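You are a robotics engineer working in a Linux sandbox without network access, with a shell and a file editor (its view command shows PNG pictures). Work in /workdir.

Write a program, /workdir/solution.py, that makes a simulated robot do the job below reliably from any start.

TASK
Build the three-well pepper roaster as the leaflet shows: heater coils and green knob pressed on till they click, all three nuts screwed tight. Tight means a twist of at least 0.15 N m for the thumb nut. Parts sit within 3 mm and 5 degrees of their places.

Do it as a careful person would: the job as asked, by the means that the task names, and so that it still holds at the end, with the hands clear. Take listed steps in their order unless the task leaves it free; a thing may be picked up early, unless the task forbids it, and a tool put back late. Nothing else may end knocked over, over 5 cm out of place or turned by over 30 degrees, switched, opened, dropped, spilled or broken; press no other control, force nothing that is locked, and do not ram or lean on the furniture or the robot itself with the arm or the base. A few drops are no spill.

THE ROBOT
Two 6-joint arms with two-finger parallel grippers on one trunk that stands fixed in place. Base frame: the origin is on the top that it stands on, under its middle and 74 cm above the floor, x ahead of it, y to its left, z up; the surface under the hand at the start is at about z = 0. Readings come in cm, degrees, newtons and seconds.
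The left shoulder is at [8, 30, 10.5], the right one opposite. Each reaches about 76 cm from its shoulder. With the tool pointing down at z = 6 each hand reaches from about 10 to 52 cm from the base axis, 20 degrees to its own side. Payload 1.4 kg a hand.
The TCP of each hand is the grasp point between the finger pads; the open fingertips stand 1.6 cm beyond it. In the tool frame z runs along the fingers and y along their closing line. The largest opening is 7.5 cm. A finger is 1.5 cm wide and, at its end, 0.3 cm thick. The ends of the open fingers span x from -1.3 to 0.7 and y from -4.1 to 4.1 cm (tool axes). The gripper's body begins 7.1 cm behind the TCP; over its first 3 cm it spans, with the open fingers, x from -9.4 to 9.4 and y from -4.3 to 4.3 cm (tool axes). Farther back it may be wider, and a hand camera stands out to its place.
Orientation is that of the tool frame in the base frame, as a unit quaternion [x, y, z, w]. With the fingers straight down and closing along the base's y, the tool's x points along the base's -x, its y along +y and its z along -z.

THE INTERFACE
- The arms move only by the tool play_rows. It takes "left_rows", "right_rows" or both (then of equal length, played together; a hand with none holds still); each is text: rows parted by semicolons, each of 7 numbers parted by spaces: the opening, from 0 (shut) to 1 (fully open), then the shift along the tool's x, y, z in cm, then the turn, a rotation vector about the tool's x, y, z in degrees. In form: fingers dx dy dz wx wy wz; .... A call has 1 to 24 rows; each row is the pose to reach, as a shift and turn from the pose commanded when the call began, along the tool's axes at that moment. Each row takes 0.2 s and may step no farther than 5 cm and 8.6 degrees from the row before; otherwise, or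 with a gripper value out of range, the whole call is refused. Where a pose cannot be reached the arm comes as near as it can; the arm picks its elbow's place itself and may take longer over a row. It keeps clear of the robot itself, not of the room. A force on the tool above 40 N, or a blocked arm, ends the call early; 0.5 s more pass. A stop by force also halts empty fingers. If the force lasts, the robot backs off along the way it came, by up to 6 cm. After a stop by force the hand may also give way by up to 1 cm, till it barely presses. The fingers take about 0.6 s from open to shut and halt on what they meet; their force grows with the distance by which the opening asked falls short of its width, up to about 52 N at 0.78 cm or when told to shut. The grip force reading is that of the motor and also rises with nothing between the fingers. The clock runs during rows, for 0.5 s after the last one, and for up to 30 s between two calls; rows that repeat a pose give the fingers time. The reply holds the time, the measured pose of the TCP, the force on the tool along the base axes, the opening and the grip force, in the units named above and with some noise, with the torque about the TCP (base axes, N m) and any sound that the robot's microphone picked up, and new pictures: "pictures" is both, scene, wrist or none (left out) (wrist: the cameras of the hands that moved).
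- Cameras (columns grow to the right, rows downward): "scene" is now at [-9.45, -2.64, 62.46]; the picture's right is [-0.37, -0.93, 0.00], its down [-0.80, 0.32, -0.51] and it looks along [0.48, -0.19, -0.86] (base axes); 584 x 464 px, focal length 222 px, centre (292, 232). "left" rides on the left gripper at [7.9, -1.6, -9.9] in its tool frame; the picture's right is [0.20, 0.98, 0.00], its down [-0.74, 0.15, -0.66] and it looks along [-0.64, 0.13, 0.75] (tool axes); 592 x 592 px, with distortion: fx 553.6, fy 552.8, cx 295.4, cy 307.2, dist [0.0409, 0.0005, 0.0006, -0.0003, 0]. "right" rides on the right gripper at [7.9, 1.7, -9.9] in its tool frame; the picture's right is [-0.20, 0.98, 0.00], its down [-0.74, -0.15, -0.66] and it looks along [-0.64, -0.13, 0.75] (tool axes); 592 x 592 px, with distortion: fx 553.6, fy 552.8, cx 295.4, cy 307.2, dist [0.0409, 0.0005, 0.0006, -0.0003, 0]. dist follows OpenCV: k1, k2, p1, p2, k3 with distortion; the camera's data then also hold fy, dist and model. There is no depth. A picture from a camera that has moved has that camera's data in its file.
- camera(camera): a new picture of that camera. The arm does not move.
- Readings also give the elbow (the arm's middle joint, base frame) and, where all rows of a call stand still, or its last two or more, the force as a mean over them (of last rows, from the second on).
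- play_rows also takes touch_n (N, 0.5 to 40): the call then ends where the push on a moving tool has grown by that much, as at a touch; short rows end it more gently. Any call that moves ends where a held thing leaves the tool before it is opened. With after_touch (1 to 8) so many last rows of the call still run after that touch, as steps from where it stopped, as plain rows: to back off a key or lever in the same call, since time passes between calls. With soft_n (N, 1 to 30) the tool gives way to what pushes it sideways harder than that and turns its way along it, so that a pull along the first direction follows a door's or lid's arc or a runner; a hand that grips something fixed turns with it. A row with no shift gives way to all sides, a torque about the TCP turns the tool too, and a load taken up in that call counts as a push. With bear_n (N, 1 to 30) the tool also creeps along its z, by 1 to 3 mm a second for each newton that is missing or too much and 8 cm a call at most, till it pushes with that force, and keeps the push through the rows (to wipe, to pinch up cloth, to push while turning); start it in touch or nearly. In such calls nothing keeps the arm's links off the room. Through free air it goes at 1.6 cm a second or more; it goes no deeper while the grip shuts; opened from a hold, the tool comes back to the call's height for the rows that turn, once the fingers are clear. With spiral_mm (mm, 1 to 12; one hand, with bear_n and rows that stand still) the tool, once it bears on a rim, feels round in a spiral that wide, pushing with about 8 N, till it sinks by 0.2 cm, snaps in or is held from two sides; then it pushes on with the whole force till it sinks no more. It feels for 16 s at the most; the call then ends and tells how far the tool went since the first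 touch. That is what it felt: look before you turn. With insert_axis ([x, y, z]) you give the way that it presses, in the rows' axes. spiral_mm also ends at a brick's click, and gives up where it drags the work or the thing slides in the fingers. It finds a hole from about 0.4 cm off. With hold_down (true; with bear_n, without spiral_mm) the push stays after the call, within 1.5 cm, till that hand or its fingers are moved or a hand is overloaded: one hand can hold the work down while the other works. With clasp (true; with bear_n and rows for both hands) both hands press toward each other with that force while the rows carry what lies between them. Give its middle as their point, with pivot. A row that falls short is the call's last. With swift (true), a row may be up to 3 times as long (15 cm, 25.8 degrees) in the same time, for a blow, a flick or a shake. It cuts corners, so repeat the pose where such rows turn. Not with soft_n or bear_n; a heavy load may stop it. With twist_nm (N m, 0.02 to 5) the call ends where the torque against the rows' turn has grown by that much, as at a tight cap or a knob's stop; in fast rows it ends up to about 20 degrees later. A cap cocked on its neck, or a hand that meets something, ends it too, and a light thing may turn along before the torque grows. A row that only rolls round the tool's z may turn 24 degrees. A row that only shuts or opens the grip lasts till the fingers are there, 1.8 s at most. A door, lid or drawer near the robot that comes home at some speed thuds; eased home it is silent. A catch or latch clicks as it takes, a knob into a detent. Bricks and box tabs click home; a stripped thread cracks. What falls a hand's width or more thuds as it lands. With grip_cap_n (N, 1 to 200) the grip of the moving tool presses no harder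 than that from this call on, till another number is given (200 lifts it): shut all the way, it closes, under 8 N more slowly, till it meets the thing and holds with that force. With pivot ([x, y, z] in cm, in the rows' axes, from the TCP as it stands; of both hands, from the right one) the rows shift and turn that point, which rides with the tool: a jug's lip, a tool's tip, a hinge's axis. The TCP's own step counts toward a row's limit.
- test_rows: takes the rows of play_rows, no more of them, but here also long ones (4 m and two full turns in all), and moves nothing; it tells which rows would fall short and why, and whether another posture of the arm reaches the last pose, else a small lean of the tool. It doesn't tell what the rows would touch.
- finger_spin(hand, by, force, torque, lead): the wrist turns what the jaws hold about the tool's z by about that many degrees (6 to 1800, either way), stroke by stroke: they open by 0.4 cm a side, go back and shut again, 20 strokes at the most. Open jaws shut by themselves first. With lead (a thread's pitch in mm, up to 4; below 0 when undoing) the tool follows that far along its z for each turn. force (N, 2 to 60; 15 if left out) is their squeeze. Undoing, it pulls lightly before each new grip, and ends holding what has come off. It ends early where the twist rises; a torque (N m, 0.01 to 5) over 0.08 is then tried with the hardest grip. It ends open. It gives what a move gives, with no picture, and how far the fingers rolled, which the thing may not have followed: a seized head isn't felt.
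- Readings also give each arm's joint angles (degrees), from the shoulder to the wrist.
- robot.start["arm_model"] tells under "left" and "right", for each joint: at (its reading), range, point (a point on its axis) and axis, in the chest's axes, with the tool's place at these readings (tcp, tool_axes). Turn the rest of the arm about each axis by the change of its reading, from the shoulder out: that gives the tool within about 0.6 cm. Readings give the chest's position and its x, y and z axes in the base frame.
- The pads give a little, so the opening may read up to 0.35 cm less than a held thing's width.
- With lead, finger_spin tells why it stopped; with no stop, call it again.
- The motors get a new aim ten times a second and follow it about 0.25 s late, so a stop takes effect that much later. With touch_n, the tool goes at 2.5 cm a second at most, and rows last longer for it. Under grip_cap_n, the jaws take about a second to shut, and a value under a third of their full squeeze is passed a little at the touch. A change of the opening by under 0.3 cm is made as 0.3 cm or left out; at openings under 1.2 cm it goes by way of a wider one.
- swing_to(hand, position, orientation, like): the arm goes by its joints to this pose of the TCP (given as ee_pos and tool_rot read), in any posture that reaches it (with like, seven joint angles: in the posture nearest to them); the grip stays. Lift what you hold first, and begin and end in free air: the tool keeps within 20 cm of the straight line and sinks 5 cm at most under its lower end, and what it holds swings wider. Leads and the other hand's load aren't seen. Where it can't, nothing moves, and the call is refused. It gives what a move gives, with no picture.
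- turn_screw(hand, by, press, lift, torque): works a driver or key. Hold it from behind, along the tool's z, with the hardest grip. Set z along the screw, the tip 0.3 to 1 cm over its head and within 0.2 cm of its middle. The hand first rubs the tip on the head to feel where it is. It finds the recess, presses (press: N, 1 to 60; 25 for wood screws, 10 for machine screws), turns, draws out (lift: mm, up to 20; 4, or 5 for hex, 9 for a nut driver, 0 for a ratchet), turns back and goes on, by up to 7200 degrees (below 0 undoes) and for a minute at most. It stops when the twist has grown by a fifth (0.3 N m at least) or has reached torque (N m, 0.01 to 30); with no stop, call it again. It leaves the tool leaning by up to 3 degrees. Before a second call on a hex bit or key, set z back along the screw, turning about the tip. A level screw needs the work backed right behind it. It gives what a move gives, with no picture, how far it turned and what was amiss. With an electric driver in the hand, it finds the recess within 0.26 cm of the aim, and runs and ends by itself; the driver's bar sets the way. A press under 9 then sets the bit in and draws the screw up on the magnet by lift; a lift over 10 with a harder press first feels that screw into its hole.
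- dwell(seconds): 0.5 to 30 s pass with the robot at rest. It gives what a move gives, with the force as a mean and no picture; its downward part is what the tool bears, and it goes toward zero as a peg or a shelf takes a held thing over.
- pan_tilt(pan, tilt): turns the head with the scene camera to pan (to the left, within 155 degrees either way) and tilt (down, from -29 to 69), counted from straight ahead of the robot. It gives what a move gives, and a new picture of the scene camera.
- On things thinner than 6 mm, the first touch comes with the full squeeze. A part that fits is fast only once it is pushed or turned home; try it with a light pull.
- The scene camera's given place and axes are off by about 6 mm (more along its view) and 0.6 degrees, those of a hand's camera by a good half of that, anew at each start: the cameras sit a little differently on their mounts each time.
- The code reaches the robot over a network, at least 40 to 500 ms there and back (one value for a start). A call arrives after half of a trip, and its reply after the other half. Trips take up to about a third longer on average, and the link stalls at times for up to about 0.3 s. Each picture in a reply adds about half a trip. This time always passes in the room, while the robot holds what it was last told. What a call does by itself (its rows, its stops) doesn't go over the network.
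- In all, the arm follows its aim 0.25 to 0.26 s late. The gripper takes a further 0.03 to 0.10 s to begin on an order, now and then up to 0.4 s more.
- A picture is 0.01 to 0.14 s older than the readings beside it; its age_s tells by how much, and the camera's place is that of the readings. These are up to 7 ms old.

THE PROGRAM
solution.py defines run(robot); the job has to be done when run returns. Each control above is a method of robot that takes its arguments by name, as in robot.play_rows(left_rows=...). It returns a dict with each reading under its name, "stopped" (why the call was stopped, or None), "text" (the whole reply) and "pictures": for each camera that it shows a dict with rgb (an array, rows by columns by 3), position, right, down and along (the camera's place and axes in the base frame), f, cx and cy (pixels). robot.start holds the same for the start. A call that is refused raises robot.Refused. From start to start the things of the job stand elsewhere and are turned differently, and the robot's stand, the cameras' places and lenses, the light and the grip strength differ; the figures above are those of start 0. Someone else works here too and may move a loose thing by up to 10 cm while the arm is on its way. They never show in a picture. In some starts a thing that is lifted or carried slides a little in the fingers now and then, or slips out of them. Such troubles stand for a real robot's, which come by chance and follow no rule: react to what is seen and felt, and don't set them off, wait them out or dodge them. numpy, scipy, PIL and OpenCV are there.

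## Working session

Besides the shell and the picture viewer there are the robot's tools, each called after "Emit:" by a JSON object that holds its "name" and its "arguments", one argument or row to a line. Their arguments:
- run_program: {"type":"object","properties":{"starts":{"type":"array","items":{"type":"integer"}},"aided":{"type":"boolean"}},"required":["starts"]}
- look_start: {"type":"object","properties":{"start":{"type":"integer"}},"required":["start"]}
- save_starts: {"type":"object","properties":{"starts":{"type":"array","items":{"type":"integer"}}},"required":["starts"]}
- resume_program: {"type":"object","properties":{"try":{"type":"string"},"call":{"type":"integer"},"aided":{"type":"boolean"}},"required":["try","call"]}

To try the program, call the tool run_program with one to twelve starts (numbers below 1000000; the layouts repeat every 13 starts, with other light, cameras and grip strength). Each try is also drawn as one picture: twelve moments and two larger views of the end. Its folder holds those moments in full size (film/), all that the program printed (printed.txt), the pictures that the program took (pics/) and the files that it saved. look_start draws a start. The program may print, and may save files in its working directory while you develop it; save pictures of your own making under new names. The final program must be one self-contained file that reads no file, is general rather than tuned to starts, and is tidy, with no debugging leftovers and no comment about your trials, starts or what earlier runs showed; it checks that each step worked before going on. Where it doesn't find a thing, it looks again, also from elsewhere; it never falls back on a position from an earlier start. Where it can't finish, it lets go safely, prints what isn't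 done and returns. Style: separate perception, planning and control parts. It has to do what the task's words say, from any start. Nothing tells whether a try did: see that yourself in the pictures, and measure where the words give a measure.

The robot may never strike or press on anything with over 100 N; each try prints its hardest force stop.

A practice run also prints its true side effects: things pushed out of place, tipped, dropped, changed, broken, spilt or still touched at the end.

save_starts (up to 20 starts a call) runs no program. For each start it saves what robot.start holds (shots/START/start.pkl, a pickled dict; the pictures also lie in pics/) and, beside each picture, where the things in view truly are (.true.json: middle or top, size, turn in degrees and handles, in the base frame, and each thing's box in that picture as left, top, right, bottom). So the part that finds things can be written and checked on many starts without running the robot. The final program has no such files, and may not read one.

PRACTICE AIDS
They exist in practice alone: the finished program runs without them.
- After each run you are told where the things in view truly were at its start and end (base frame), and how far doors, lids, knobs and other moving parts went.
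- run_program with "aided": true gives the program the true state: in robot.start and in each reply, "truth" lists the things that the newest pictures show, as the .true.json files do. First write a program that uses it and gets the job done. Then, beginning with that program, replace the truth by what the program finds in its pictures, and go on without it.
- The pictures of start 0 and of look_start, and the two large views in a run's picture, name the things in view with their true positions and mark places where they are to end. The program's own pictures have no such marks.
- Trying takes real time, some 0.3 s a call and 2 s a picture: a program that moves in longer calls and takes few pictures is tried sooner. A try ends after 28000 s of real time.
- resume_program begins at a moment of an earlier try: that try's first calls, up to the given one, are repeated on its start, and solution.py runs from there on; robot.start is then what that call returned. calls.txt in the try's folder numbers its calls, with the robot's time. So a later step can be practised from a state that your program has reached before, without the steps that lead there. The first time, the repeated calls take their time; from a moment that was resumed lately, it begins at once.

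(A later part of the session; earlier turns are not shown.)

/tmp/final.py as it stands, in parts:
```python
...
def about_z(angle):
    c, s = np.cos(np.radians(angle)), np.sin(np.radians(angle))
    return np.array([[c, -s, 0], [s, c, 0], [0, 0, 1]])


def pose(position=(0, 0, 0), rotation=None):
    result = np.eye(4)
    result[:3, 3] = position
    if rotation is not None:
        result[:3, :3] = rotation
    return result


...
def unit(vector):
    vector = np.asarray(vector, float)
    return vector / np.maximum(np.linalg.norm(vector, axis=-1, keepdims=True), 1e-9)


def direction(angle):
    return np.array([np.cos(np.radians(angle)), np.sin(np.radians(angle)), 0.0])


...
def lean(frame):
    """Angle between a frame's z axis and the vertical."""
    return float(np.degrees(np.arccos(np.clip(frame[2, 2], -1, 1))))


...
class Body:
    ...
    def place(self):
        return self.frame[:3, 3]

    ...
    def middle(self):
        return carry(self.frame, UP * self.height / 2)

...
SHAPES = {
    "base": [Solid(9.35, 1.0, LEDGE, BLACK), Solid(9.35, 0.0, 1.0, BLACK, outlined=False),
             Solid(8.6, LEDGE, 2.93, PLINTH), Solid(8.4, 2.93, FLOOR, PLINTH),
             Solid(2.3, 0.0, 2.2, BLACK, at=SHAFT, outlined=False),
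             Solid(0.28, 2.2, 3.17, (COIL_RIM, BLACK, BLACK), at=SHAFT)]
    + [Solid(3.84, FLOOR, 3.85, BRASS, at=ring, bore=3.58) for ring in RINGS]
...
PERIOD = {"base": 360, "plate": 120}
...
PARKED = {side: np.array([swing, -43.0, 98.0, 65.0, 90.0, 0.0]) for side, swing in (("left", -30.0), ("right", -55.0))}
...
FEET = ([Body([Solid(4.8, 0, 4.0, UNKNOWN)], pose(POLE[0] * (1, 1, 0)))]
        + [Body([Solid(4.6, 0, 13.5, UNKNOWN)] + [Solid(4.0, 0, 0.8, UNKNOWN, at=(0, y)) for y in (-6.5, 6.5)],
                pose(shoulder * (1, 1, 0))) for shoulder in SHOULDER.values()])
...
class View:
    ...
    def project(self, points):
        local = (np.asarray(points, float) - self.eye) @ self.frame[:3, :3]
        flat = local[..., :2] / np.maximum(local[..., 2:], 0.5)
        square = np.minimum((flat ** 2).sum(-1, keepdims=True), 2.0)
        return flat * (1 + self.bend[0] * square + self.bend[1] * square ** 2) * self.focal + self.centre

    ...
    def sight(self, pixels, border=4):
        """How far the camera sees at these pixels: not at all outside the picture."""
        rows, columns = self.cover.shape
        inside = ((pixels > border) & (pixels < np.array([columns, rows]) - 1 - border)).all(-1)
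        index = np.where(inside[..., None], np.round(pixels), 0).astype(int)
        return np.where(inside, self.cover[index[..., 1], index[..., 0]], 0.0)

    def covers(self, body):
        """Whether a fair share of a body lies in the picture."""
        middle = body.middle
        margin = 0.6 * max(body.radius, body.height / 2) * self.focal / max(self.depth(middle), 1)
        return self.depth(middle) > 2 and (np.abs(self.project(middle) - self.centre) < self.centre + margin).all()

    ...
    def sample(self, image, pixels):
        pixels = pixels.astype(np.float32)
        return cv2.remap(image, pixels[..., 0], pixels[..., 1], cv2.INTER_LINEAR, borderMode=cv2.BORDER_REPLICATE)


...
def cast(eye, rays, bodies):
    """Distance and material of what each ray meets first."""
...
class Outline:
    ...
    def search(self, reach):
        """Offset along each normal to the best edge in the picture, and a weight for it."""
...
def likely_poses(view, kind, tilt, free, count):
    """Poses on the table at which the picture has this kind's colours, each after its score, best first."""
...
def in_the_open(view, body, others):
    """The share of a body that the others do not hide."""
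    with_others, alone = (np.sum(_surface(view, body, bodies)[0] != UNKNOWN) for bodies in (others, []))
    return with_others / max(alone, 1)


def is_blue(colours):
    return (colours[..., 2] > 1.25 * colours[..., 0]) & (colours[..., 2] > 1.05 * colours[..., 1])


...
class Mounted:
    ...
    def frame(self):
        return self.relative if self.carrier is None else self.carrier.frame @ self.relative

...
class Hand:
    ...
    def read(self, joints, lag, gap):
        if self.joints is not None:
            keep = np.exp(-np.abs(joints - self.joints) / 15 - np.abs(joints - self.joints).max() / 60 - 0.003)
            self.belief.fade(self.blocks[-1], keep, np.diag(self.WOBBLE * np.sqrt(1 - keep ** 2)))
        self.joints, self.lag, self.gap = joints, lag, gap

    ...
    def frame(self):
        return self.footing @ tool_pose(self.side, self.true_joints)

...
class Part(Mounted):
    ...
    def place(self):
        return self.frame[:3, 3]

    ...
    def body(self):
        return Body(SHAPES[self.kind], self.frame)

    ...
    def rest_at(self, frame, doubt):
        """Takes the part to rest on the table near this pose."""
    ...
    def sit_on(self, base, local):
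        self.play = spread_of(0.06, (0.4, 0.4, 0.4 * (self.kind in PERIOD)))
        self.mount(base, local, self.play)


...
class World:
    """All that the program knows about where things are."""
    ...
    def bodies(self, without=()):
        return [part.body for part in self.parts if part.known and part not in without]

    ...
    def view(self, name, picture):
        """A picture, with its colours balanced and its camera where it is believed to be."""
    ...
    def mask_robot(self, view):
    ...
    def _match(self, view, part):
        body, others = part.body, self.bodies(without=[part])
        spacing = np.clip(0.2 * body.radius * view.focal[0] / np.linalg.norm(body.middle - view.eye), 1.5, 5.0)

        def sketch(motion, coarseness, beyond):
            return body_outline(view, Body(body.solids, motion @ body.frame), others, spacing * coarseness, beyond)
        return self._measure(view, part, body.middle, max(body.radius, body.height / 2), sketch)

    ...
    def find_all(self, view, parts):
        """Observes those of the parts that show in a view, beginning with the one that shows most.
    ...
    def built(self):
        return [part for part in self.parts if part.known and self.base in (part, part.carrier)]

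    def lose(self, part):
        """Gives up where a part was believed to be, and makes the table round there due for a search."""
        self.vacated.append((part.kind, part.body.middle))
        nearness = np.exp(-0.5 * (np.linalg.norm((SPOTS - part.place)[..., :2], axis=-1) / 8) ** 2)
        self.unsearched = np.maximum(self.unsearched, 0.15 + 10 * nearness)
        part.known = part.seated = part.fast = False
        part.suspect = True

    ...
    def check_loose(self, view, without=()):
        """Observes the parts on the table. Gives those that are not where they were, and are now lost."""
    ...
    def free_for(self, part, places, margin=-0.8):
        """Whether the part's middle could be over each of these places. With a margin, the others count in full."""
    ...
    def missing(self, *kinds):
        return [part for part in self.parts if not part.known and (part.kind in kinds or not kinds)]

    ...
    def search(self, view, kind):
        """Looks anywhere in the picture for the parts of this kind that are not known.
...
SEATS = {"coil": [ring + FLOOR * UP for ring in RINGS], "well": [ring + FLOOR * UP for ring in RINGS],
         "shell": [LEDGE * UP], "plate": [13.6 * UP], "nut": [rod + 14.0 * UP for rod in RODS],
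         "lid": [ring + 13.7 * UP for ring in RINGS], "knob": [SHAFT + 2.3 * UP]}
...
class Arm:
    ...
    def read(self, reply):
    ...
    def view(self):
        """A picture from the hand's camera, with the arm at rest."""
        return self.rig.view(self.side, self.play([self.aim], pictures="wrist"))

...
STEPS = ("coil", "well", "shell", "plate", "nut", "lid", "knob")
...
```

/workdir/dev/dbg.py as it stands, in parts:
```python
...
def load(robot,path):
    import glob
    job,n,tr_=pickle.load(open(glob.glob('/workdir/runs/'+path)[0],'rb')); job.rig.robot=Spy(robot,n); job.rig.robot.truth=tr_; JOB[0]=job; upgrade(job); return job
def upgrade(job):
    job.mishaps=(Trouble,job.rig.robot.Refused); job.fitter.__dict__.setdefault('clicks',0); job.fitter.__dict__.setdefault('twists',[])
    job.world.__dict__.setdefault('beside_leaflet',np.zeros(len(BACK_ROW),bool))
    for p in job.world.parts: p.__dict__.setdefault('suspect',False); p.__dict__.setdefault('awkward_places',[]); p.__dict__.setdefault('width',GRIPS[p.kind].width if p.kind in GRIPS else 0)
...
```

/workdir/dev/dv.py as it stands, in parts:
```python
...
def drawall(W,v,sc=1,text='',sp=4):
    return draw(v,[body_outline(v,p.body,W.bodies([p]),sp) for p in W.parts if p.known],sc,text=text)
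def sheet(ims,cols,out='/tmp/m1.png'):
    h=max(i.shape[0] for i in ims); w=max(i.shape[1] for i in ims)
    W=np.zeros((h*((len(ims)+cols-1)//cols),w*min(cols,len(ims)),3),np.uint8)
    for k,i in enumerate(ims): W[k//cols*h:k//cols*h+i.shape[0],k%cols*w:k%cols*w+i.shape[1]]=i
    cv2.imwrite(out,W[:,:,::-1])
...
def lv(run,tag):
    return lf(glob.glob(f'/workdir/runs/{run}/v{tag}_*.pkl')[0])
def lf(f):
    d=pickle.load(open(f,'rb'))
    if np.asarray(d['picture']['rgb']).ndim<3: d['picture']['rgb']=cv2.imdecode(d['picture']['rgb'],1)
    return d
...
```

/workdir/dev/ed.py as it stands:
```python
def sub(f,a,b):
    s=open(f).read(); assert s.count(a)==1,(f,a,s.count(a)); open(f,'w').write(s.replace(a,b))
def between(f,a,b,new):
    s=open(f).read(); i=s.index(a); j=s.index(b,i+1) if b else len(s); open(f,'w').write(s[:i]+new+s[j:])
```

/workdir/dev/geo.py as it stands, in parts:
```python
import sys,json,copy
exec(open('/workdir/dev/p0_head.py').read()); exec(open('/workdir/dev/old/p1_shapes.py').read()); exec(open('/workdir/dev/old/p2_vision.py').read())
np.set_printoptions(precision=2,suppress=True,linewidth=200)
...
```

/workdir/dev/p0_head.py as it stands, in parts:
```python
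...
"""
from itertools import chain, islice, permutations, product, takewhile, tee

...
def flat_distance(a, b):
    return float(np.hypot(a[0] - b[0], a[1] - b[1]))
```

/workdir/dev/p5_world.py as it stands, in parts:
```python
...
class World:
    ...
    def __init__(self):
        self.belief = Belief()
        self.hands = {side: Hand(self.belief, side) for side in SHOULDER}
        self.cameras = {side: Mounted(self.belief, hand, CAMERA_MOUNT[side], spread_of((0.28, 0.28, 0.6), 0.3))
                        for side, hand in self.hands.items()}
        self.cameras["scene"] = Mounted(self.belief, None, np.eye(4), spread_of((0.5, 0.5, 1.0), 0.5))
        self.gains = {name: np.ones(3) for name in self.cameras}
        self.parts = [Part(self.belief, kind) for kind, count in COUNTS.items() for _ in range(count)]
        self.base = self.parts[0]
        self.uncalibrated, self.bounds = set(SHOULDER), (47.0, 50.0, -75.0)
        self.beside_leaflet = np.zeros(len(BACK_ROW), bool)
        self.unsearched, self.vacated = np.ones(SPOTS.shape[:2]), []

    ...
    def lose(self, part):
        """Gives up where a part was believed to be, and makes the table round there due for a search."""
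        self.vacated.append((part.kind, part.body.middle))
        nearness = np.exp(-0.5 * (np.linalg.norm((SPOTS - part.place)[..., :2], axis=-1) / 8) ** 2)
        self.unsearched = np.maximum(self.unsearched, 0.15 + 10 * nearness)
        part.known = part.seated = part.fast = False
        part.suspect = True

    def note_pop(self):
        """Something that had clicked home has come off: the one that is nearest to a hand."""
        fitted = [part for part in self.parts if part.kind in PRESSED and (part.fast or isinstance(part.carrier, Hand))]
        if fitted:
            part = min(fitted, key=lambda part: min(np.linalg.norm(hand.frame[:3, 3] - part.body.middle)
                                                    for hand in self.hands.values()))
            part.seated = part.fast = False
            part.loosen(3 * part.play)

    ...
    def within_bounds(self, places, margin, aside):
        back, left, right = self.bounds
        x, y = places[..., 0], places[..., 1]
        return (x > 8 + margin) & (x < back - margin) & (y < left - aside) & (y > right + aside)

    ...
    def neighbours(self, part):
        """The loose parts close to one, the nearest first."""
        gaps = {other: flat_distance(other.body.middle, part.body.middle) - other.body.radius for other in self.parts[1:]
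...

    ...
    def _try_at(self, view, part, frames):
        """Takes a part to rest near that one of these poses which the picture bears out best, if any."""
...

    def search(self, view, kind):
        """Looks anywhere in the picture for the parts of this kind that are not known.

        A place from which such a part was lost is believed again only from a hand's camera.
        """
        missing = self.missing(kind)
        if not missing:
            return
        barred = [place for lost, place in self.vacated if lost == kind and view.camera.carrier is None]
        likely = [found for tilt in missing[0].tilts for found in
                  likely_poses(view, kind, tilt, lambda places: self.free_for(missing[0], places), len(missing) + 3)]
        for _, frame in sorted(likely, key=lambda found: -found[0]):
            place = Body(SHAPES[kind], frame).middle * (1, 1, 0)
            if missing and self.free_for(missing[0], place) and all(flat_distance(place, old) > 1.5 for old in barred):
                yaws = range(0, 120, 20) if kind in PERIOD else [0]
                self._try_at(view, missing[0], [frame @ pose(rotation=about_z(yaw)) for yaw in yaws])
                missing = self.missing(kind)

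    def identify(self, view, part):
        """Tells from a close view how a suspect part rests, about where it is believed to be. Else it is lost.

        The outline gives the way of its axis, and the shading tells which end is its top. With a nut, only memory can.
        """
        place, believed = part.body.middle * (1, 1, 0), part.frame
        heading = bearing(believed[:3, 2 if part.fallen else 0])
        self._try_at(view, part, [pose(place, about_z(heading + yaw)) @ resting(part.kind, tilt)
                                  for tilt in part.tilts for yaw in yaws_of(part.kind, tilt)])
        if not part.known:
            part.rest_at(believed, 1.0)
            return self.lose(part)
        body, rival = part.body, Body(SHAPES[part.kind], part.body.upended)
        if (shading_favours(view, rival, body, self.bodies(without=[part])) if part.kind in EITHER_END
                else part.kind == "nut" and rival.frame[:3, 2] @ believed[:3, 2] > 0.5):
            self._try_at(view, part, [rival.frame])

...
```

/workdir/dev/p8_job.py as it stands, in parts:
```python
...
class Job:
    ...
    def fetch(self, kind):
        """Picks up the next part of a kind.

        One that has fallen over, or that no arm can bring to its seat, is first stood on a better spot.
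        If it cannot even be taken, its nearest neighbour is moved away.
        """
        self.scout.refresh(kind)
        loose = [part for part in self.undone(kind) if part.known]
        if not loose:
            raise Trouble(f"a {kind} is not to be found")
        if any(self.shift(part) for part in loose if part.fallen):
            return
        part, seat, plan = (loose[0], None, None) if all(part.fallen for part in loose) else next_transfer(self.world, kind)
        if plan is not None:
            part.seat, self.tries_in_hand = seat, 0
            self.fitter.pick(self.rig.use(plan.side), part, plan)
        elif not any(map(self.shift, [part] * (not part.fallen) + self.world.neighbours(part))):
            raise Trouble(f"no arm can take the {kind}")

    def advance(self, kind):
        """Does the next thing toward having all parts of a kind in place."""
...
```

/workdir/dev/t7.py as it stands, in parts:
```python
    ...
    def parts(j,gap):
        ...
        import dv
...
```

View /tmp/m1.png

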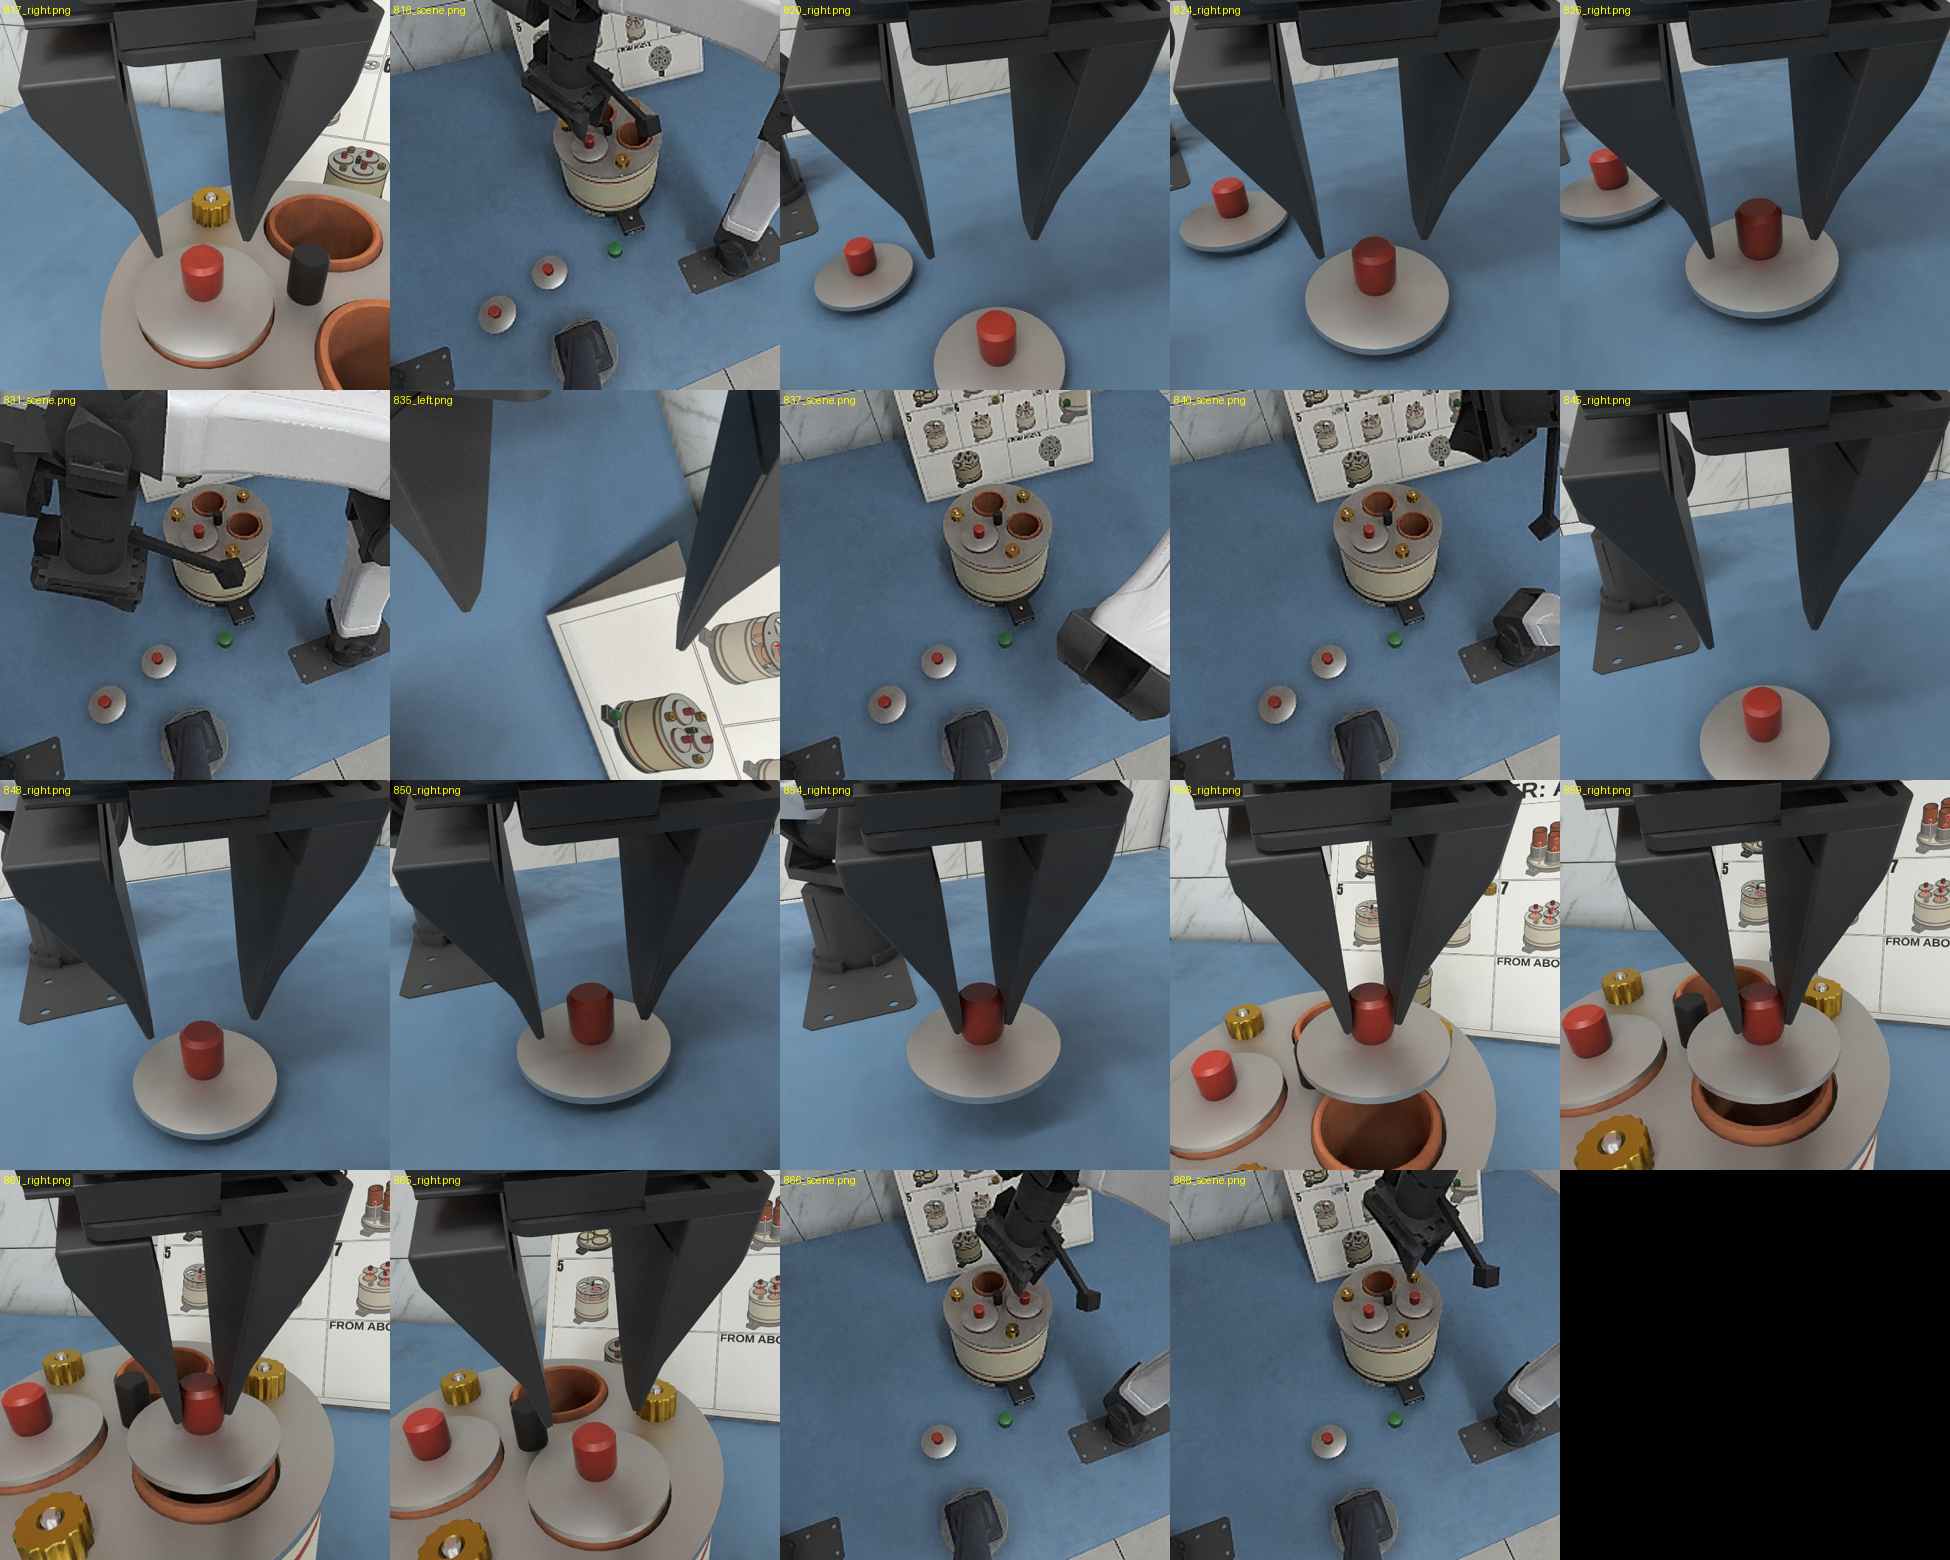

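```bash
cd /workdir/dev; cat /workdir/runs/038_start45/pics/837_scene.json | head -c 900; echo; cat /workdir/runs/038_start45/pics/835_left.json | head -c 900; echo; cat ed.py; sed -n 1,40p t26.py; ls t*.py x*.py | tr '\n' ' '; nproc
```

```text
{"position": [-9.58, -2.48, 62.28], "right": [-0.3597, -0.933, 0.0], "down": [-0.813, 0.3135, -0.4907], "along": [0.4579, -0.1765, -0.8713], "f": 248.1, "cx": 292.0, "cy": 232.0, "age_s": 0.021}
{"position": [39.97, 1.43, 23.57], "right": [-0.7425, 0.3374, -0.5787], "down": [0.3692, 0.927, 0.0666], "along": [0.5589, -0.1641, -0.8129], "f": 553.6, "cx": 295.4, "cy": 307.2, "fy": 552.8, "dist": [0.0409, 0.0005, 0.0006, -0.0003, 0], "model": "radial", "age_s": 0.018}
def sub(f,a,b):
    s=open(f).read(); assert s.count(a)==1,(f,a,s.count(a)); open(f,'w').write(s.replace(a,b))
def between(f,a,b,new):
    s=open(f).read(); i=s.index(a); j=s.index(b,i+1) if b else len(s); open(f,'w').write(s[:i]+new+s[j:])
from dv import *
ims=[redraw(r,t) for r,t in [a.split(':') for a in sys.argv[1:]]]
ims=[(255*(i/255.)**.75).astype(np.uint8) for i in ims]
sheet(ims,2)
t1.py t10.py t11.py t12.py t13.py t14.py t15.py t16.py t17.py t18.py t19.py t2.py t20.py t21.py t22.py t23.py t24.py t25.py t26.py t27.py t28.py t29.py t3.py t4.py t5.py t6.py t7.py t8.py t9.py x1.py x10.py x2.py x3.py x4.py x5.py x6.py x7.py x8.py x9.py 2
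```

```bash
cd /workdir/dev; cat dv.py; cat > t30.py <<'E'
from dv import *
import json,glob
from PIL import Image
D='/workdir/runs/038_start45/pics/'
def pic(n):
    p=json.load(open(D+n+'.json')); p['rgb']=np.array(Image.open(D+n+'.png').convert('RGB')); return p
def world():
    W=World()
    for s,h in W.hands.items(): h.read(PARKED[s].copy(),np.zeros(6),3.8)
    W.base.rest_at(pose((30.5,-15,0),about_z(0)),0.1)
    by=lambda k:[p for p in W.parts if p.kind==k]
    for k in STEPS[:-2]:
        for p,s in zip(by(k),SEATS[k]):
            p.known=True; p.seat=s; p.sit_on(W.base,pose(s)); p.seated=p.fast=True
    L=by('lid'); L[0].known=True; L[0].seat=SEATS['lid'][1]; L[0].sit_on(W.base,pose(L[0].seat)); L[0].seated=L[0].fast=True
    L[1].rest_at(pose((15.1,1.8,0)),.1); L[2].rest_at(pose((11.2,11.7,0)),.1); by('knob')[0].rest_at(pose((15,-10.3,0)),.1)
    return W,L
if __name__=='__main__':
  for n in ('831_scene','837_scene','840_scene'):
    W,L=world(); v=W.view('scene',pic('818_scene')); W.find_all(v,W.built()); W.check_loose(v)
    W.lose(L[1])
    v=W.view('scene',pic(n)); W.find_all(v,W.built()); W.check_loose(v)
    likely=[(round(float(s),2),t,Body(SHAPES['lid'],f).middle[:2].round(1).tolist()) for t in L[1].tilts for s,f in likely_poses(v,'lid',t,lambda pl:W.free_for(L[1],pl),4)]
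    print(n,sorted(likely,reverse=True))
    W.search(v,'lid'); print('  ->',L[1].known,L[1].body.middle,lean(L[1].frame))
E
python t30.py
```

```text
import sys,json,copy,pickle,time,glob,os
for _f in sorted(glob.glob('/workdir/dev/p[0-9]_*.py')): exec(compile(open(_f).read(),_f,'exec'))
np.set_printoptions(precision=2,suppress=True,linewidth=200)
def loadp(f):
    d=json.load(open(f+'.json')); d['rgb']=cv2.imread(f+'.png')[:,:,::-1]; return d
def draw(v,outs,sc=1,rot=True,text=''):
    im=cv2.resize(np.clip(v.rgb,0,255).astype(np.uint8),None,fx=sc,fy=sc,interpolation=cv2.INTER_CUBIC).copy()
    h=cv2.resize(v.hidden.astype(np.uint8),im.shape[1::-1],interpolation=cv2.INTER_NEAREST)
    im[(h>0)&(cv2.erode(h,np.ones((3,3)))==0)]=(255,0,255)
    for o in outs:
        if not len(o): continue
        off,w=o.search(3)
        for p,a,b in zip(o.pixels,off,w):
            c=(0,255,0) if b>0.2 and abs(a)<1 else (255,255,0) if b>0.2 else (255,0,0)
            q=((p+0.5)*sc-0.5).round().astype(int); cv2.rectangle(im,tuple(q),tuple(q+(1 if sc>1 else 0)),c,-1)
    im=np.ascontiguousarray(im[::-1,::-1]) if rot and im.shape[0]==im.shape[1] else im
    cv2.putText(im,text,(4,14),0,0.45,(255,255,0),1)
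    return im
def drawall(W,v,sc=1,text='',sp=4):
    return draw(v,[body_outline(v,p.body,W.bodies([p]),sp) for p in W.parts if p.known],sc,text=text)
def sheet(ims,cols,out='/tmp/m1.png'):
    h=max(i.shape[0] for i in ims); w=max(i.shape[1] for i in ims)
    W=np.zeros((h*((len(ims)+cols-1)//cols),w*min(cols,len(ims)),3),np.uint8)
    for k,i in enumerate(ims): W[k//cols*h:k//cols*h+i.shape[0],k%cols*w:k%cols*w+i.shape[1]]=i
    cv2.imwrite(out,W[:,:,::-1])
KIND={'roaster base':'base','clay well':'well','heater coil':'coil','roaster shell':'shell','roaster top plate':'plate','well lid':'lid','thumb nut':'nut','green knob':'knob'}
def read_pose(r,s): return pose(r[s+'_ee_pos'],Rotation.from_quat(r[s+'_tool_rot']).as_matrix())
def world_of(r):
    W=World()
    for s,h in W.hands.items(): h.read(joints_for(s,read_pose(r,s)),np.zeros(6),r[s+'_finger_gap'])
    return W
def truth_frame(t):
    T=pose([*t['centre'][:2],t['foot_top_z'][0]],about_z(t['yaw']+90))
    return T@pose([2.1,0,0]) if t['name']=='roaster base' else T
#END
sys.modules.setdefault('solmod',sys.modules[__name__])
def lv(run,tag):
    return lf(glob.glob(f'/workdir/runs/{run}/v{tag}_*.pkl')[0])
def lf(f):
    d=pickle.load(open(f,'rb'))
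    if np.asarray(d['picture']['rgb']).ndim<3: d['picture']['rgb']=cv2.imdecode(d['picture']['rgb'],1)
    return d
def crop(run,tag,x,y,w,s=480):
    im=np.ascontiguousarray(np.asarray(lv(run,tag)['picture']['rgb'])[::-1,::-1]); return (255*(cv2.resize(im[y:y+w,x:x+w],(s,s),interpolation=cv2.INTER_CUBIC)/255.)**.75).astype(np.uint8)
def ck(path):
    return pickle.load(open(glob.glob('/workdir/runs/'+path)[0],'rb'))[0]
def redraw(run,tag,sc=1):
    d=lv(run,tag); W=d['world']; v=W.view(d['name'],d['picture']); W.mask_robot(v)
    for p in W.parts:
        if p.known and v.covers(p.body): W.find(v,p)
    return drawall(W,v,sc,tag)
831_scene [(0.8, 138, [12.5, 0.4]), (0.78, 180, [15.2, 1.8]), (0.72, 0, [15.2, 1.8]), (0.67, 138, [10.5, 41.1]), (0.66, 138, [4.4, 41.7]), (0.65, 138, [4.4, 49.2]), (0.63, 180, [9.8, 41.1]), (0.62, 180, [3.7, 49.9]), (0.59, 180, [4.4, 42.4]), (0.43, 0, [3.7, 52.6]), (0.34, 0, [17.9, 54.6]), (0.33, 0, [22.7, 55.3])]
  -> False [22.69 55.3   1.61] 0.0
837_scene [(0.82, 180, [15.2, 1.8]), (0.78, 138, [15.2, 1.8]), (0.78, 138, [12.5, 0.4]), (0.74, 0, [15.2, 1.8]), (0.73, 138, [53.2, -5.7]), (0.71, 138, [51.8, -45.7]), (0.63, 180, [7.8, 49.9]), (0.62, 180, [13.9, 51.2]), (0.62, 180, [9.1, 41.1]), (0.38, 0, [7.8, 52.6]), (0.34, 0, [17.9, 54.6]), (0.33, 0, [22.7, 55.3])]
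  -> False [22.69 55.3   1.61] 0.0
840_scene [(0.82, 180, [15.2, 1.8]), (0.78, 138, [15.2, 1.8]), (0.78, 138, [12.5, 0.4]), (0.74, 0, [15.2, 1.8]), (0.72, 138, [53.2, -5.7]), (0.67, 138, [1.7, -61.3]), (0.6, 180, [53.9, -7.7]), (0.6, 180, [13.9, 51.2]), (0.6, 180, [3.0, -54.5]), (0.34, 0, [17.9, 54.6]), (0.34, 0, [11.2, 53.3]), (0.32, 0, [34.2, 57.3])]
  -> True [53.68 -7.82  1.61] 179.99999408488267
```

```bash
cd /workdir/dev
cat > t31.py <<'E'
from dv import *
import random
def mat_around(view, body, others):
    spots = body.middle * (1, 1, 0) + (max(body.radius, np.hypot(*body.frame[:2, 2]) * body.height / 2) + 0.7) * np.array([direction(a) for a in range(0, 360, 10)])
    away, pixels = np.linalg.norm(spots - view.eye, axis=1), view.project(spots)
    shown = (view.sight(pixels) > away) & (cast(view.eye, unit(spots - view.eye), [body] + others)[0] > away)
    return is_blue(view.sample(view.rgb, pixels[None])[0][shown]).mean() if shown.any() else 1.0
random.seed(int(sys.argv[1]))
fs=sorted(glob.glob('/workdir/runs/037_*/v*_scene.pkl')); random.shuffle(fs)
real=[]; n=0
for f in fs[:int(sys.argv[2])]:
    d=lf(f); W=d['world']
    if W.missing(): continue
    v=W.view('scene',d['picture']); W.mask_robot(v); W.find_all(v,W.built())
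    loose=[p for p in W.parts[1:] if p.known and p.carrier is None]
    for p in loose:
        if v.covers(p.body) and in_the_open(v,p.body,W.bodies([p]))>.35 and v.sight(v.project(p.body.middle))>1e3:
            real.append((round(float(mat_around(v,p.body,W.bodies([p])+FEET)),2),p.kind,p.place[:2].round(0).tolist(),f[14:-10]))
    for kind in {p.kind for p in loose}:
        W2=copy.deepcopy(W); v2=W2.view('scene',d['picture']); v2.cover=v.cover
        p=random.choice([q for q in W2.parts[1:] if q.kind==kind and q.known and q.carrier is None]); was=p.place.copy()
        W2.lose(p); W2.search(v2,kind); n+=1
        if p.known: print('phantom',f[14:-10],kind,'was',was[:2].round(1),'now',p.body.middle[:2].round(1),'tilt %.0f'%lean(p.frame),'mat %.2f'%mat_around(v2,p.body,W2.bodies([p])+FEET),flush=True)
print('searches',n,'real',len(real)); print(*sorted(real)[:14],sep='\n')
E
(timeout 550 python t31.py 1 28 > /tmp/a1.txt 2>&1 &) ; timeout 550 python t31.py 2 28 > /tmp/a2.txt 2>&1; sleep 15; cat /tmp/a1.txt /tmp/a2.txt
```

```text
phantom 037_start36/v015 lid was [18.4  3.4] now [54.4 -0.8] tilt 180 mat 0.84
phantom 037_start36/v015 well was [45. 19.] now [47.5 20. ] tilt 90 mat 0.90
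phantom 037_start43/v292 lid was [ 6.2 12.1] now [57.4 -4.6] tilt 138 mat 0.68
phantom 037_start26/v692 lid was [9.7 2.2] now [56.1  3.8] tilt 180 mat 0.83
phantom 037_start43/v103 lid was [20.2 32.4] now [53.6 33.4] tilt 138 mat 0.88
phantom 037_start43/v103 well was [40.4 21.7] now [40.1 21.7] tilt 0 mat 0.83
phantom 037_start33/v024 lid was [16.7 -8.5] now [55.5  3.9] tilt 180 mat 0.68
phantom 037_start33/v024 well was [40.9 -8.1] now [43.8 -8.6] tilt 90 mat 0.93
phantom 037_start25/v484 lid was [18.8 -2.5] now [56.4 -9.8] tilt 180 mat 0.88
phantom 037_start36/v288 lid was [14.5 23.9] now [  3.  -21.5] tilt 138 mat 1.00
phantom 037_start33/v764 lid was [18.4  2.4] now [55.6  3.6] tilt 180 mat 0.79
phantom 037_start32/v187 nut was [ 13.  -17.2] now [ 25.6 -34.2] tilt 90 mat 0.97
phantom 037_start25/v767 lid was [18.8 -2.5] now [56.4 -9.7] tilt 180 mat 0.88
phantom 037_start34/v047 well was [37.8 29.8] now [40.4 31.4] tilt 90 mat 0.36
phantom 037_start35/v218 lid was [20.1 12.3] now [  3.7 -21.6] tilt 138 mat 1.00
phantom 037_start35/v218 well was [38.3  1.9] now [41.1  2.1] tilt 90 mat 0.93
phantom 037_start28/v748 lid was [10.5 12.4] now [56.1 -0.9] tilt 180 mat 0.84
phantom 037_start30/v211 lid was [13.9 41.2] now [55.7 -3. ] tilt 180 mat 0.80
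phantom 037_start37/v765 lid was [ 7.5 12.7] now [55.8 -5.3] tilt 180 mat 0.83
phantom 037_start37/v190 lid was [16.9 43.4] now [55.3 -5.6] tilt 180 mat 0.83
phantom 037_start32/v767 lid was [15.4  1.6] now [ 52.6 -43.5] tilt 180 mat 0.75
phantom 037_start34/v732 lid was [18.  23.2] now [ 47.5 -14.8] tilt 180 mat 0.79
phantom 037_start32/v051 well was [43.2 19.8] now [45.5 20.8] tilt 90 mat 1.00
phantom 037_start34/v224 lid was [16.1 32.4] now [ 47.6 -14.8] tilt 180 mat 0.79
phantom 037_start30/v754 lid was [ 6.6 12.4] now [55.6 -3.3] tilt 180 mat 0.67
phantom 037_start26/v415 lid was [9.7 2.2] now [56.2  4.8] tilt 180 mat 0.83
phantom 037_start26/v415 nut was [ 20.3 -36.1] now [ 25.2 -45.8] tilt 90 mat 1.00
phantom 037_start27/v188 shell was [ 38.9 -40.4] now [ 39.  -40.6] tilt 0 mat 0.90
phantom 037_start27/v188 well was [42.8  1.3] now [46.3  1.7] tilt 90 mat 0.69
phantom 037_start35/v702 lid was [20.1 12.3] now [51.7  0.7] tilt 180 mat 0.83
phantom 037_start25/v767 lid was [18.8 -2.5] now [56.4 -9.7] tilt 180 mat 0.88
phantom 037_start33/v764 lid was [18.4  2.4] now [55.6  3.6] tilt 180 mat 0.79
phantom 037_start37/v788 lid was [17.  43.4] now [56. 31.] tilt 180 mat 0.75
phantom 037_start35/v894 lid was [20.1 12.3] now [51.7  0.9] tilt 180 mat 0.83
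phantom 037_start35/v218 lid was [20.1 12.3] now [  3.7 -21.6] tilt 138 mat 1.00
phantom 037_start35/v218 well was [ 42.5 -10.5] now [ 45.1 -10.8] tilt 90 mat 0.93
phantom 037_start28/v219 lid was [10.5 12.4] now [55.9 -1.1] tilt 180 mat 0.84
phantom 037_start37/v109 lid was [16.9 43.4] now [55.3 -5.5] tilt 180 mat 0.83
phantom 037_start37/v109 well was [42.5 21.6] now [45.4 22.8] tilt 90 mat 0.78
phantom 037_start26/v113 lid was [9.7 2.2] now [56.2  3.8] tilt 180 mat 0.75
phantom 037_start26/v113 well was [38.6  0.1] now [41.3  0.2] tilt 90 mat 0.93
searches 72 real 102
(0.52, 'nut', [20.0, -38.0], '037_start32/v051')
(0.75, 'lid', [18.0, 23.0], '037_start34/v224')
(0.75, 'lid', [18.0, 23.0], '037_start34/v732')
(0.75, 'lid', [19.0, 11.0], '037_start27/v188')
(0.75, 'nut', [13.0, -16.0], '037_start27/v188')
(0.76, 'lid', [20.0, 24.0], '037_start37/v109')
(0.78, 'knob', [13.0, 4.0], '037_start37/v788')
(0.78, 'knob', [15.0, 4.0], '037_start34/v732')
(0.79, 'lid', [20.0, 24.0], '037_start37/v190')
(0.81, 'knob', [15.0, -10.0], '037_start32/v051')
(0.81, 'knob', [15.0, -10.0], '037_start32/v767')
(0.81, 'knob', [15.0, 4.0], '037_start34/v224')
(0.81, 'lid', [11.0, 11.0], '037_start27/v188')
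(0.81, 'lid', [15.0, 1.0], '037_start27/v188')
```

```bash
cd /workdir/dev; diff <(cat p[0-9]_*.py) ../solution.py && echo "dev == solution"; python - <<'E'
from ed import *
sub('p5_world.py','''        self.vacated.append((part.kind, part.body.middle))
        nearness =''','''        nearness =''')
sub('p5_world.py','''    def note_pop(self):''','''    def refute(self, part):
        """Loses a part that cannot be borne out where it was found. The scene camera is not believed there again."""
        self.refuted.append((part.kind, part.body.middle))
        self.lose(part)

    def note_pop(self):''')
sub('p5_world.py','self.unsearched, self.vacated =','self.unsearched, self.refuted =')
between('p5_world.py','''    def search(self, view, kind):''','''        for _, frame in sorted(likely''','''    def search(self, view, kind):
        """Looks anywhere in the picture for the parts of this kind that are not known.

        From afar, the leaflet and the robot's feet can pass for fallen parts, so those count only within the bounds.
        """
        missing, afar = self.missing(kind), view.camera.carrier is None
        if not missing:
            return

        def room(tilt, places):
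            return self.free_for(missing[0], places) & (self.within_bounds(places, -1.0, 0.0) if tilt and afar else True)
        barred = [place for other, place in self.refuted if other == kind and afar]
        likely = [found for tilt in missing[0].tilts
                  for found in likely_poses(view, kind, tilt, partial(room, tilt), len(missing) + 3)]
''')
sub('p5_world.py','''            part.rest_at(believed, 1.0)
            return self.lose(part)''','''            part.rest_at(believed, 1.0)
            return self.refute(part)''')
sub('p5_world.py','Else it is lost.','Else it is refuted.')
sub('p0_head.py','from itertools import','from functools import partial\nfrom itertools import')
sub('p8_job.py','''self.world.neighbours(part))):
            raise Trouble''','''self.world.neighbours(part))):
            if part.carrier is None:
                self.world.refute(part)
            raise Trouble''')
sub('p8_job.py','''        If it cannot even be taken, its nearest neighbour is moved away.
''','''        If it cannot even be taken, its nearest neighbour is moved away, and if that fails too, it is searched for anew.
''')
sub('dbg.py',"    job.world.__dict__.setdefault('beside_leaflet'","    job.world.__dict__.setdefault('refuted',[]); job.world.__dict__.setdefault('beside_leaflet'")
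E
grep -n vacated p*.py; python unused.py; python t30.py 2>&1 | grep -- '->'
cat > t32.py <<'E'
from dv import *
import random
random.seed(int(sys.argv[1]))
fs=sorted(glob.glob('/workdir/runs/037_*/v*_scene.pkl')); random.shuffle(fs)
n=back=0
for f in fs[:int(sys.argv[2])]:
    d=lf(f); W=d['world']; W.refuted=[]
    if W.missing(): continue
    v=W.view('scene',d['picture']); W.mask_robot(v); W.find_all(v,W.built())
    loose=[p for p in W.parts[1:] if p.known and p.carrier is None]
    for kind in sorted({p.kind for p in loose}):
        i=W.parts.index(random.choice([q for q in loose if q.kind==kind]))
        for how in ('lose','refute'):
            W2=copy.deepcopy(W); v2=W2.view('scene',d['picture']); v2.cover=v.cover
            p=W2.parts[i]; was=p.place.copy()
            getattr(W2,how)(p); W2.search(v2,kind); n+=how=='lose'
            if p.known and flat_distance(p.body.middle,was)<1.5: back+=how=='lose'
            elif p.known: print(how,'phantom',f[14:-10],kind,'was',was[:2].round(1),'now',p.body.middle[:2].round(1),'tilt %.0f'%lean(p.frame),flush=True)
print('searches',n,'found again',back)
E
(timeout 520 python t32.py 1 20 > /tmp/a1.txt 2>&1 &) ; timeout 520 python t32.py 2 20 > /tmp/a2.txt 2>&1; sleep 20; cat /tmp/a1.txt /tmp/a2.txt
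```

```text
dev == solution
def run
undefined []
long lines 0 130
  -> True [14.68  1.76  1.61] 179.9999188735314
  -> True [14.67  1.76  1.61] 179.99991935114767
  -> True [14.68  1.78  1.61] 179.99991899042195
refute phantom 037_start36/v015 well was [45. 19.] now [47.5 20. ] tilt 90
refute phantom 037_start33/v024 well was [38.5  2.5] now [42.4  3. ] tilt 90
refute phantom 037_start32/v187 nut was [ 20.  -38.1] now [ 25.6 -34.2] tilt 90
lose phantom 037_start34/v047 well was [37.8 29.8] now [40.4 31.4] tilt 90
refute phantom 037_start34/v047 well was [37.8 29.8] now [40.4 31.4] tilt 90
refute phantom 037_start34/v732 lid was [18.  23.2] now [ 47.5 -14.8] tilt 180
lose phantom 037_start32/v051 well was [43.2 19.8] now [45.5 20.8] tilt 90
refute phantom 037_start32/v051 well was [43.2 19.8] now [45.5 20.8] tilt 90
lose phantom 037_start34/v224 lid was [16.1 32.4] now [ 47.6 -14.8] tilt 180
refute phantom 037_start34/v224 lid was [16.1 32.4] now [ 47.6 -14.8] tilt 180
refute phantom 037_start26/v415 nut was [ 20.3 -36.1] now [ 25.2 -45.8] tilt 90
refute phantom 037_start27/v188 well was [42.8  1.3] now [46.3  1.7] tilt 90
searches 49 found again 40
```

```bash
cd /workdir/dev; cp p5_world.py /tmp/p5_before.py; python - <<'E'
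from ed import *
between('p5_world.py','''        likely = [found for tilt in missing[0].tilts
''','''    def identify(self''','''        likely = [(score, tilt, frame, Body(SHAPES[kind], frame).middle * (1, 1, 0)) for tilt in missing[0].tilts
                  for score, frame in likely_poses(view, kind, tilt, partial(room, tilt), len(missing) + 3)]
        likely = [found for found in likely if all(flat_distance(found[3], place) > 1.5 for place in barred)]
        for _, tilt, frame, place in sorted(likely, key=lambda found: -found[0]):
            if missing and self.free_for(missing[0], place):
                rivals = [rival for _, other, rival, spot in likely
                          if other != tilt and flat_distance(spot, place) < 1 + missing[0].body.height / 2]
                yaws = range(0, 120, 20) if kind in PERIOD else [0]
                self._try_at(view, missing[0], [frame @ pose(rotation=about_z(yaw)) for yaw in yaws] + rivals)
                missing = self.missing(kind)

''')
E
python unused.py; python t30.py 2>&1 | grep -- '->'
(timeout 520 python t32.py 1 20 > /tmp/a1.txt 2>&1 &) ; timeout 520 python t32.py 2 20 > /tmp/a2.txt 2>&1; sleep 20; cat /tmp/a1.txt /tmp/a2.txt; ls /workdir/runs | cut -c1-3 | uniq -c | tail -12; grep -l "identify" /workdir/runs/0{29,30,31,32,33,34,35}_*/log.txt 2>/dev/null | wc -l
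```

```text
def run
undefined []
long lines 0 130
  -> True [15.2   1.86  1.61] 4.254329320963369e-05
  -> True [15.18  1.86  1.61] 4.2663061414616476e-05
  -> True [15.19  1.88  1.61] 4.2121422751471815e-05
refute phantom 037_start36/v015 well was [45. 19.] now [47.5 20. ] tilt 90
refute phantom 037_start33/v024 well was [38.5  2.5] now [42.4  3. ] tilt 90
refute phantom 037_start32/v187 nut was [ 20.  -38.1] now [ 25.6 -34.2] tilt 90
lose phantom 037_start34/v047 well was [37.8 29.8] now [40.4 31.4] tilt 90
refute phantom 037_start34/v047 well was [37.8 29.8] now [40.4 31.4] tilt 90
refute phantom 037_start34/v732 lid was [18.  23.2] now [ 47.5 -14.8] tilt 180
lose phantom 037_start32/v051 well was [43.2 19.8] now [45.5 20.8] tilt 90
refute phantom 037_start32/v051 well was [43.2 19.8] now [45.5 20.8] tilt 90
lose phantom 037_start34/v224 lid was [16.1 32.4] now [ 47.6 -14.8] tilt 180
refute phantom 037_start34/v224 lid was [16.1 32.4] now [ 47.6 -14.8] tilt 180
refute phantom 037_start26/v415 nut was [ 20.3 -36.1] now [ 25.2 -45.8] tilt 90
refute phantom 037_start27/v188 well was [42.8  1.3] now [46.3  1.7] tilt 90
searches 49 found again 40
      1 027
     11 028
      8 029
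      8 030
     10 031
      2 032
      1 033
      1 034
      6 035
      6 036
     12 037
     12 038
30
```

```bash
cd /workdir/dev; cat > t33.py <<'E'
from dv import *
ims=[]
for run,tag,kind,at in (('037_start34','047','well',(37.8,29.8)),('037_start32','051','well',(43.2,19.8)),('037_start34','224','lid',(16.1,32.4))):
    d=lv(run,tag); W=d['world']; W.refuted=[]
    v=W.view('scene',d['picture']); W.mask_robot(v); W.find_all(v,W.built())
    p=min((q for q in W.parts if q.kind==kind),key=lambda q:flat_distance(q.place,at))
    m=W._match(v,p); print(run,tag,'true: share %.2f merit %.1f open %.2f'%(m.share,m.merit,in_the_open(v,p.body,W.bodies([p]))))
    W.lose(p)
    print('  ',sorted([(round(float(s),2),t,Body(SHAPES[kind],f).middle[:2].round(1).tolist()) for t in p.tilts for s,f in likely_poses(v,kind,t,lambda pl:W.free_for(p,pl),4)],reverse=True))
    W.search(v,kind); m=W._match(v,p); print('   found share %.2f merit %.1f'%(m.share,m.merit))
    ims.append(drawall(W,v,2,run+tag)[100:700,150:900])
sheet(ims,3)
E
python t33.py
```

```text
037_start34 047 true: share 0.83 merit 13.9 open 0.98
   [(0.56, 90, [46.8, 24.4]), (0.47, 90, [52.7, 24.4]), (0.44, 180, [36.2, 19.8]), (0.43, 0, [36.2, 19.8]), (0.42, 90, [40.8, 31.1]), (0.39, 90, [5.0, 37.7]), (0.38, 180, [49.4, 24.4]), (0.36, 180, [46.8, 23.8]), (0.34, 0, [47.4, 23.8]), (0.31, 180, [32.8, 47.7])]
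   found share 0.52 merit 13.5
037_start32 051 true: share 0.98 merit 13.9 open 1.00
   [(0.44, 90, [44.8, 20.5]), (0.44, 90, [42.1, 21.8]), (0.38, 90, [7.0, 39.7]), (0.37, 180, [40.8, 8.5]), (0.37, 180, [36.8, 16.5]), (0.37, 90, [5.0, 24.4]), (0.32, 0, [39.5, 7.9]), (0.32, 0, [36.2, 17.2]), (0.31, 180, [36.2, -61.8])]
   found share 0.61 merit 16.0
037_start34 224 true: share 0.94 merit 23.4 open 1.00
   [(0.67, 138, [46.4, -16.5]), (0.67, 138, [36.2, -59.2]), (0.62, 138, [17.3, 29.5]), (0.61, 138, [60.0, -58.6]), (0.59, 180, [36.2, -58.6]), (0.58, 180, [47.1, -15.2]), (0.55, 180, [47.8, -58.6]), (0.54, 180, [54.5, -59.2]), (0.33, 0, [17.3, 32.3]), (0.32, 0, [34.9, -61.3]), (0.3, 0, [3.7, 24.1])]
   found share 0.54 merit 13.0
```

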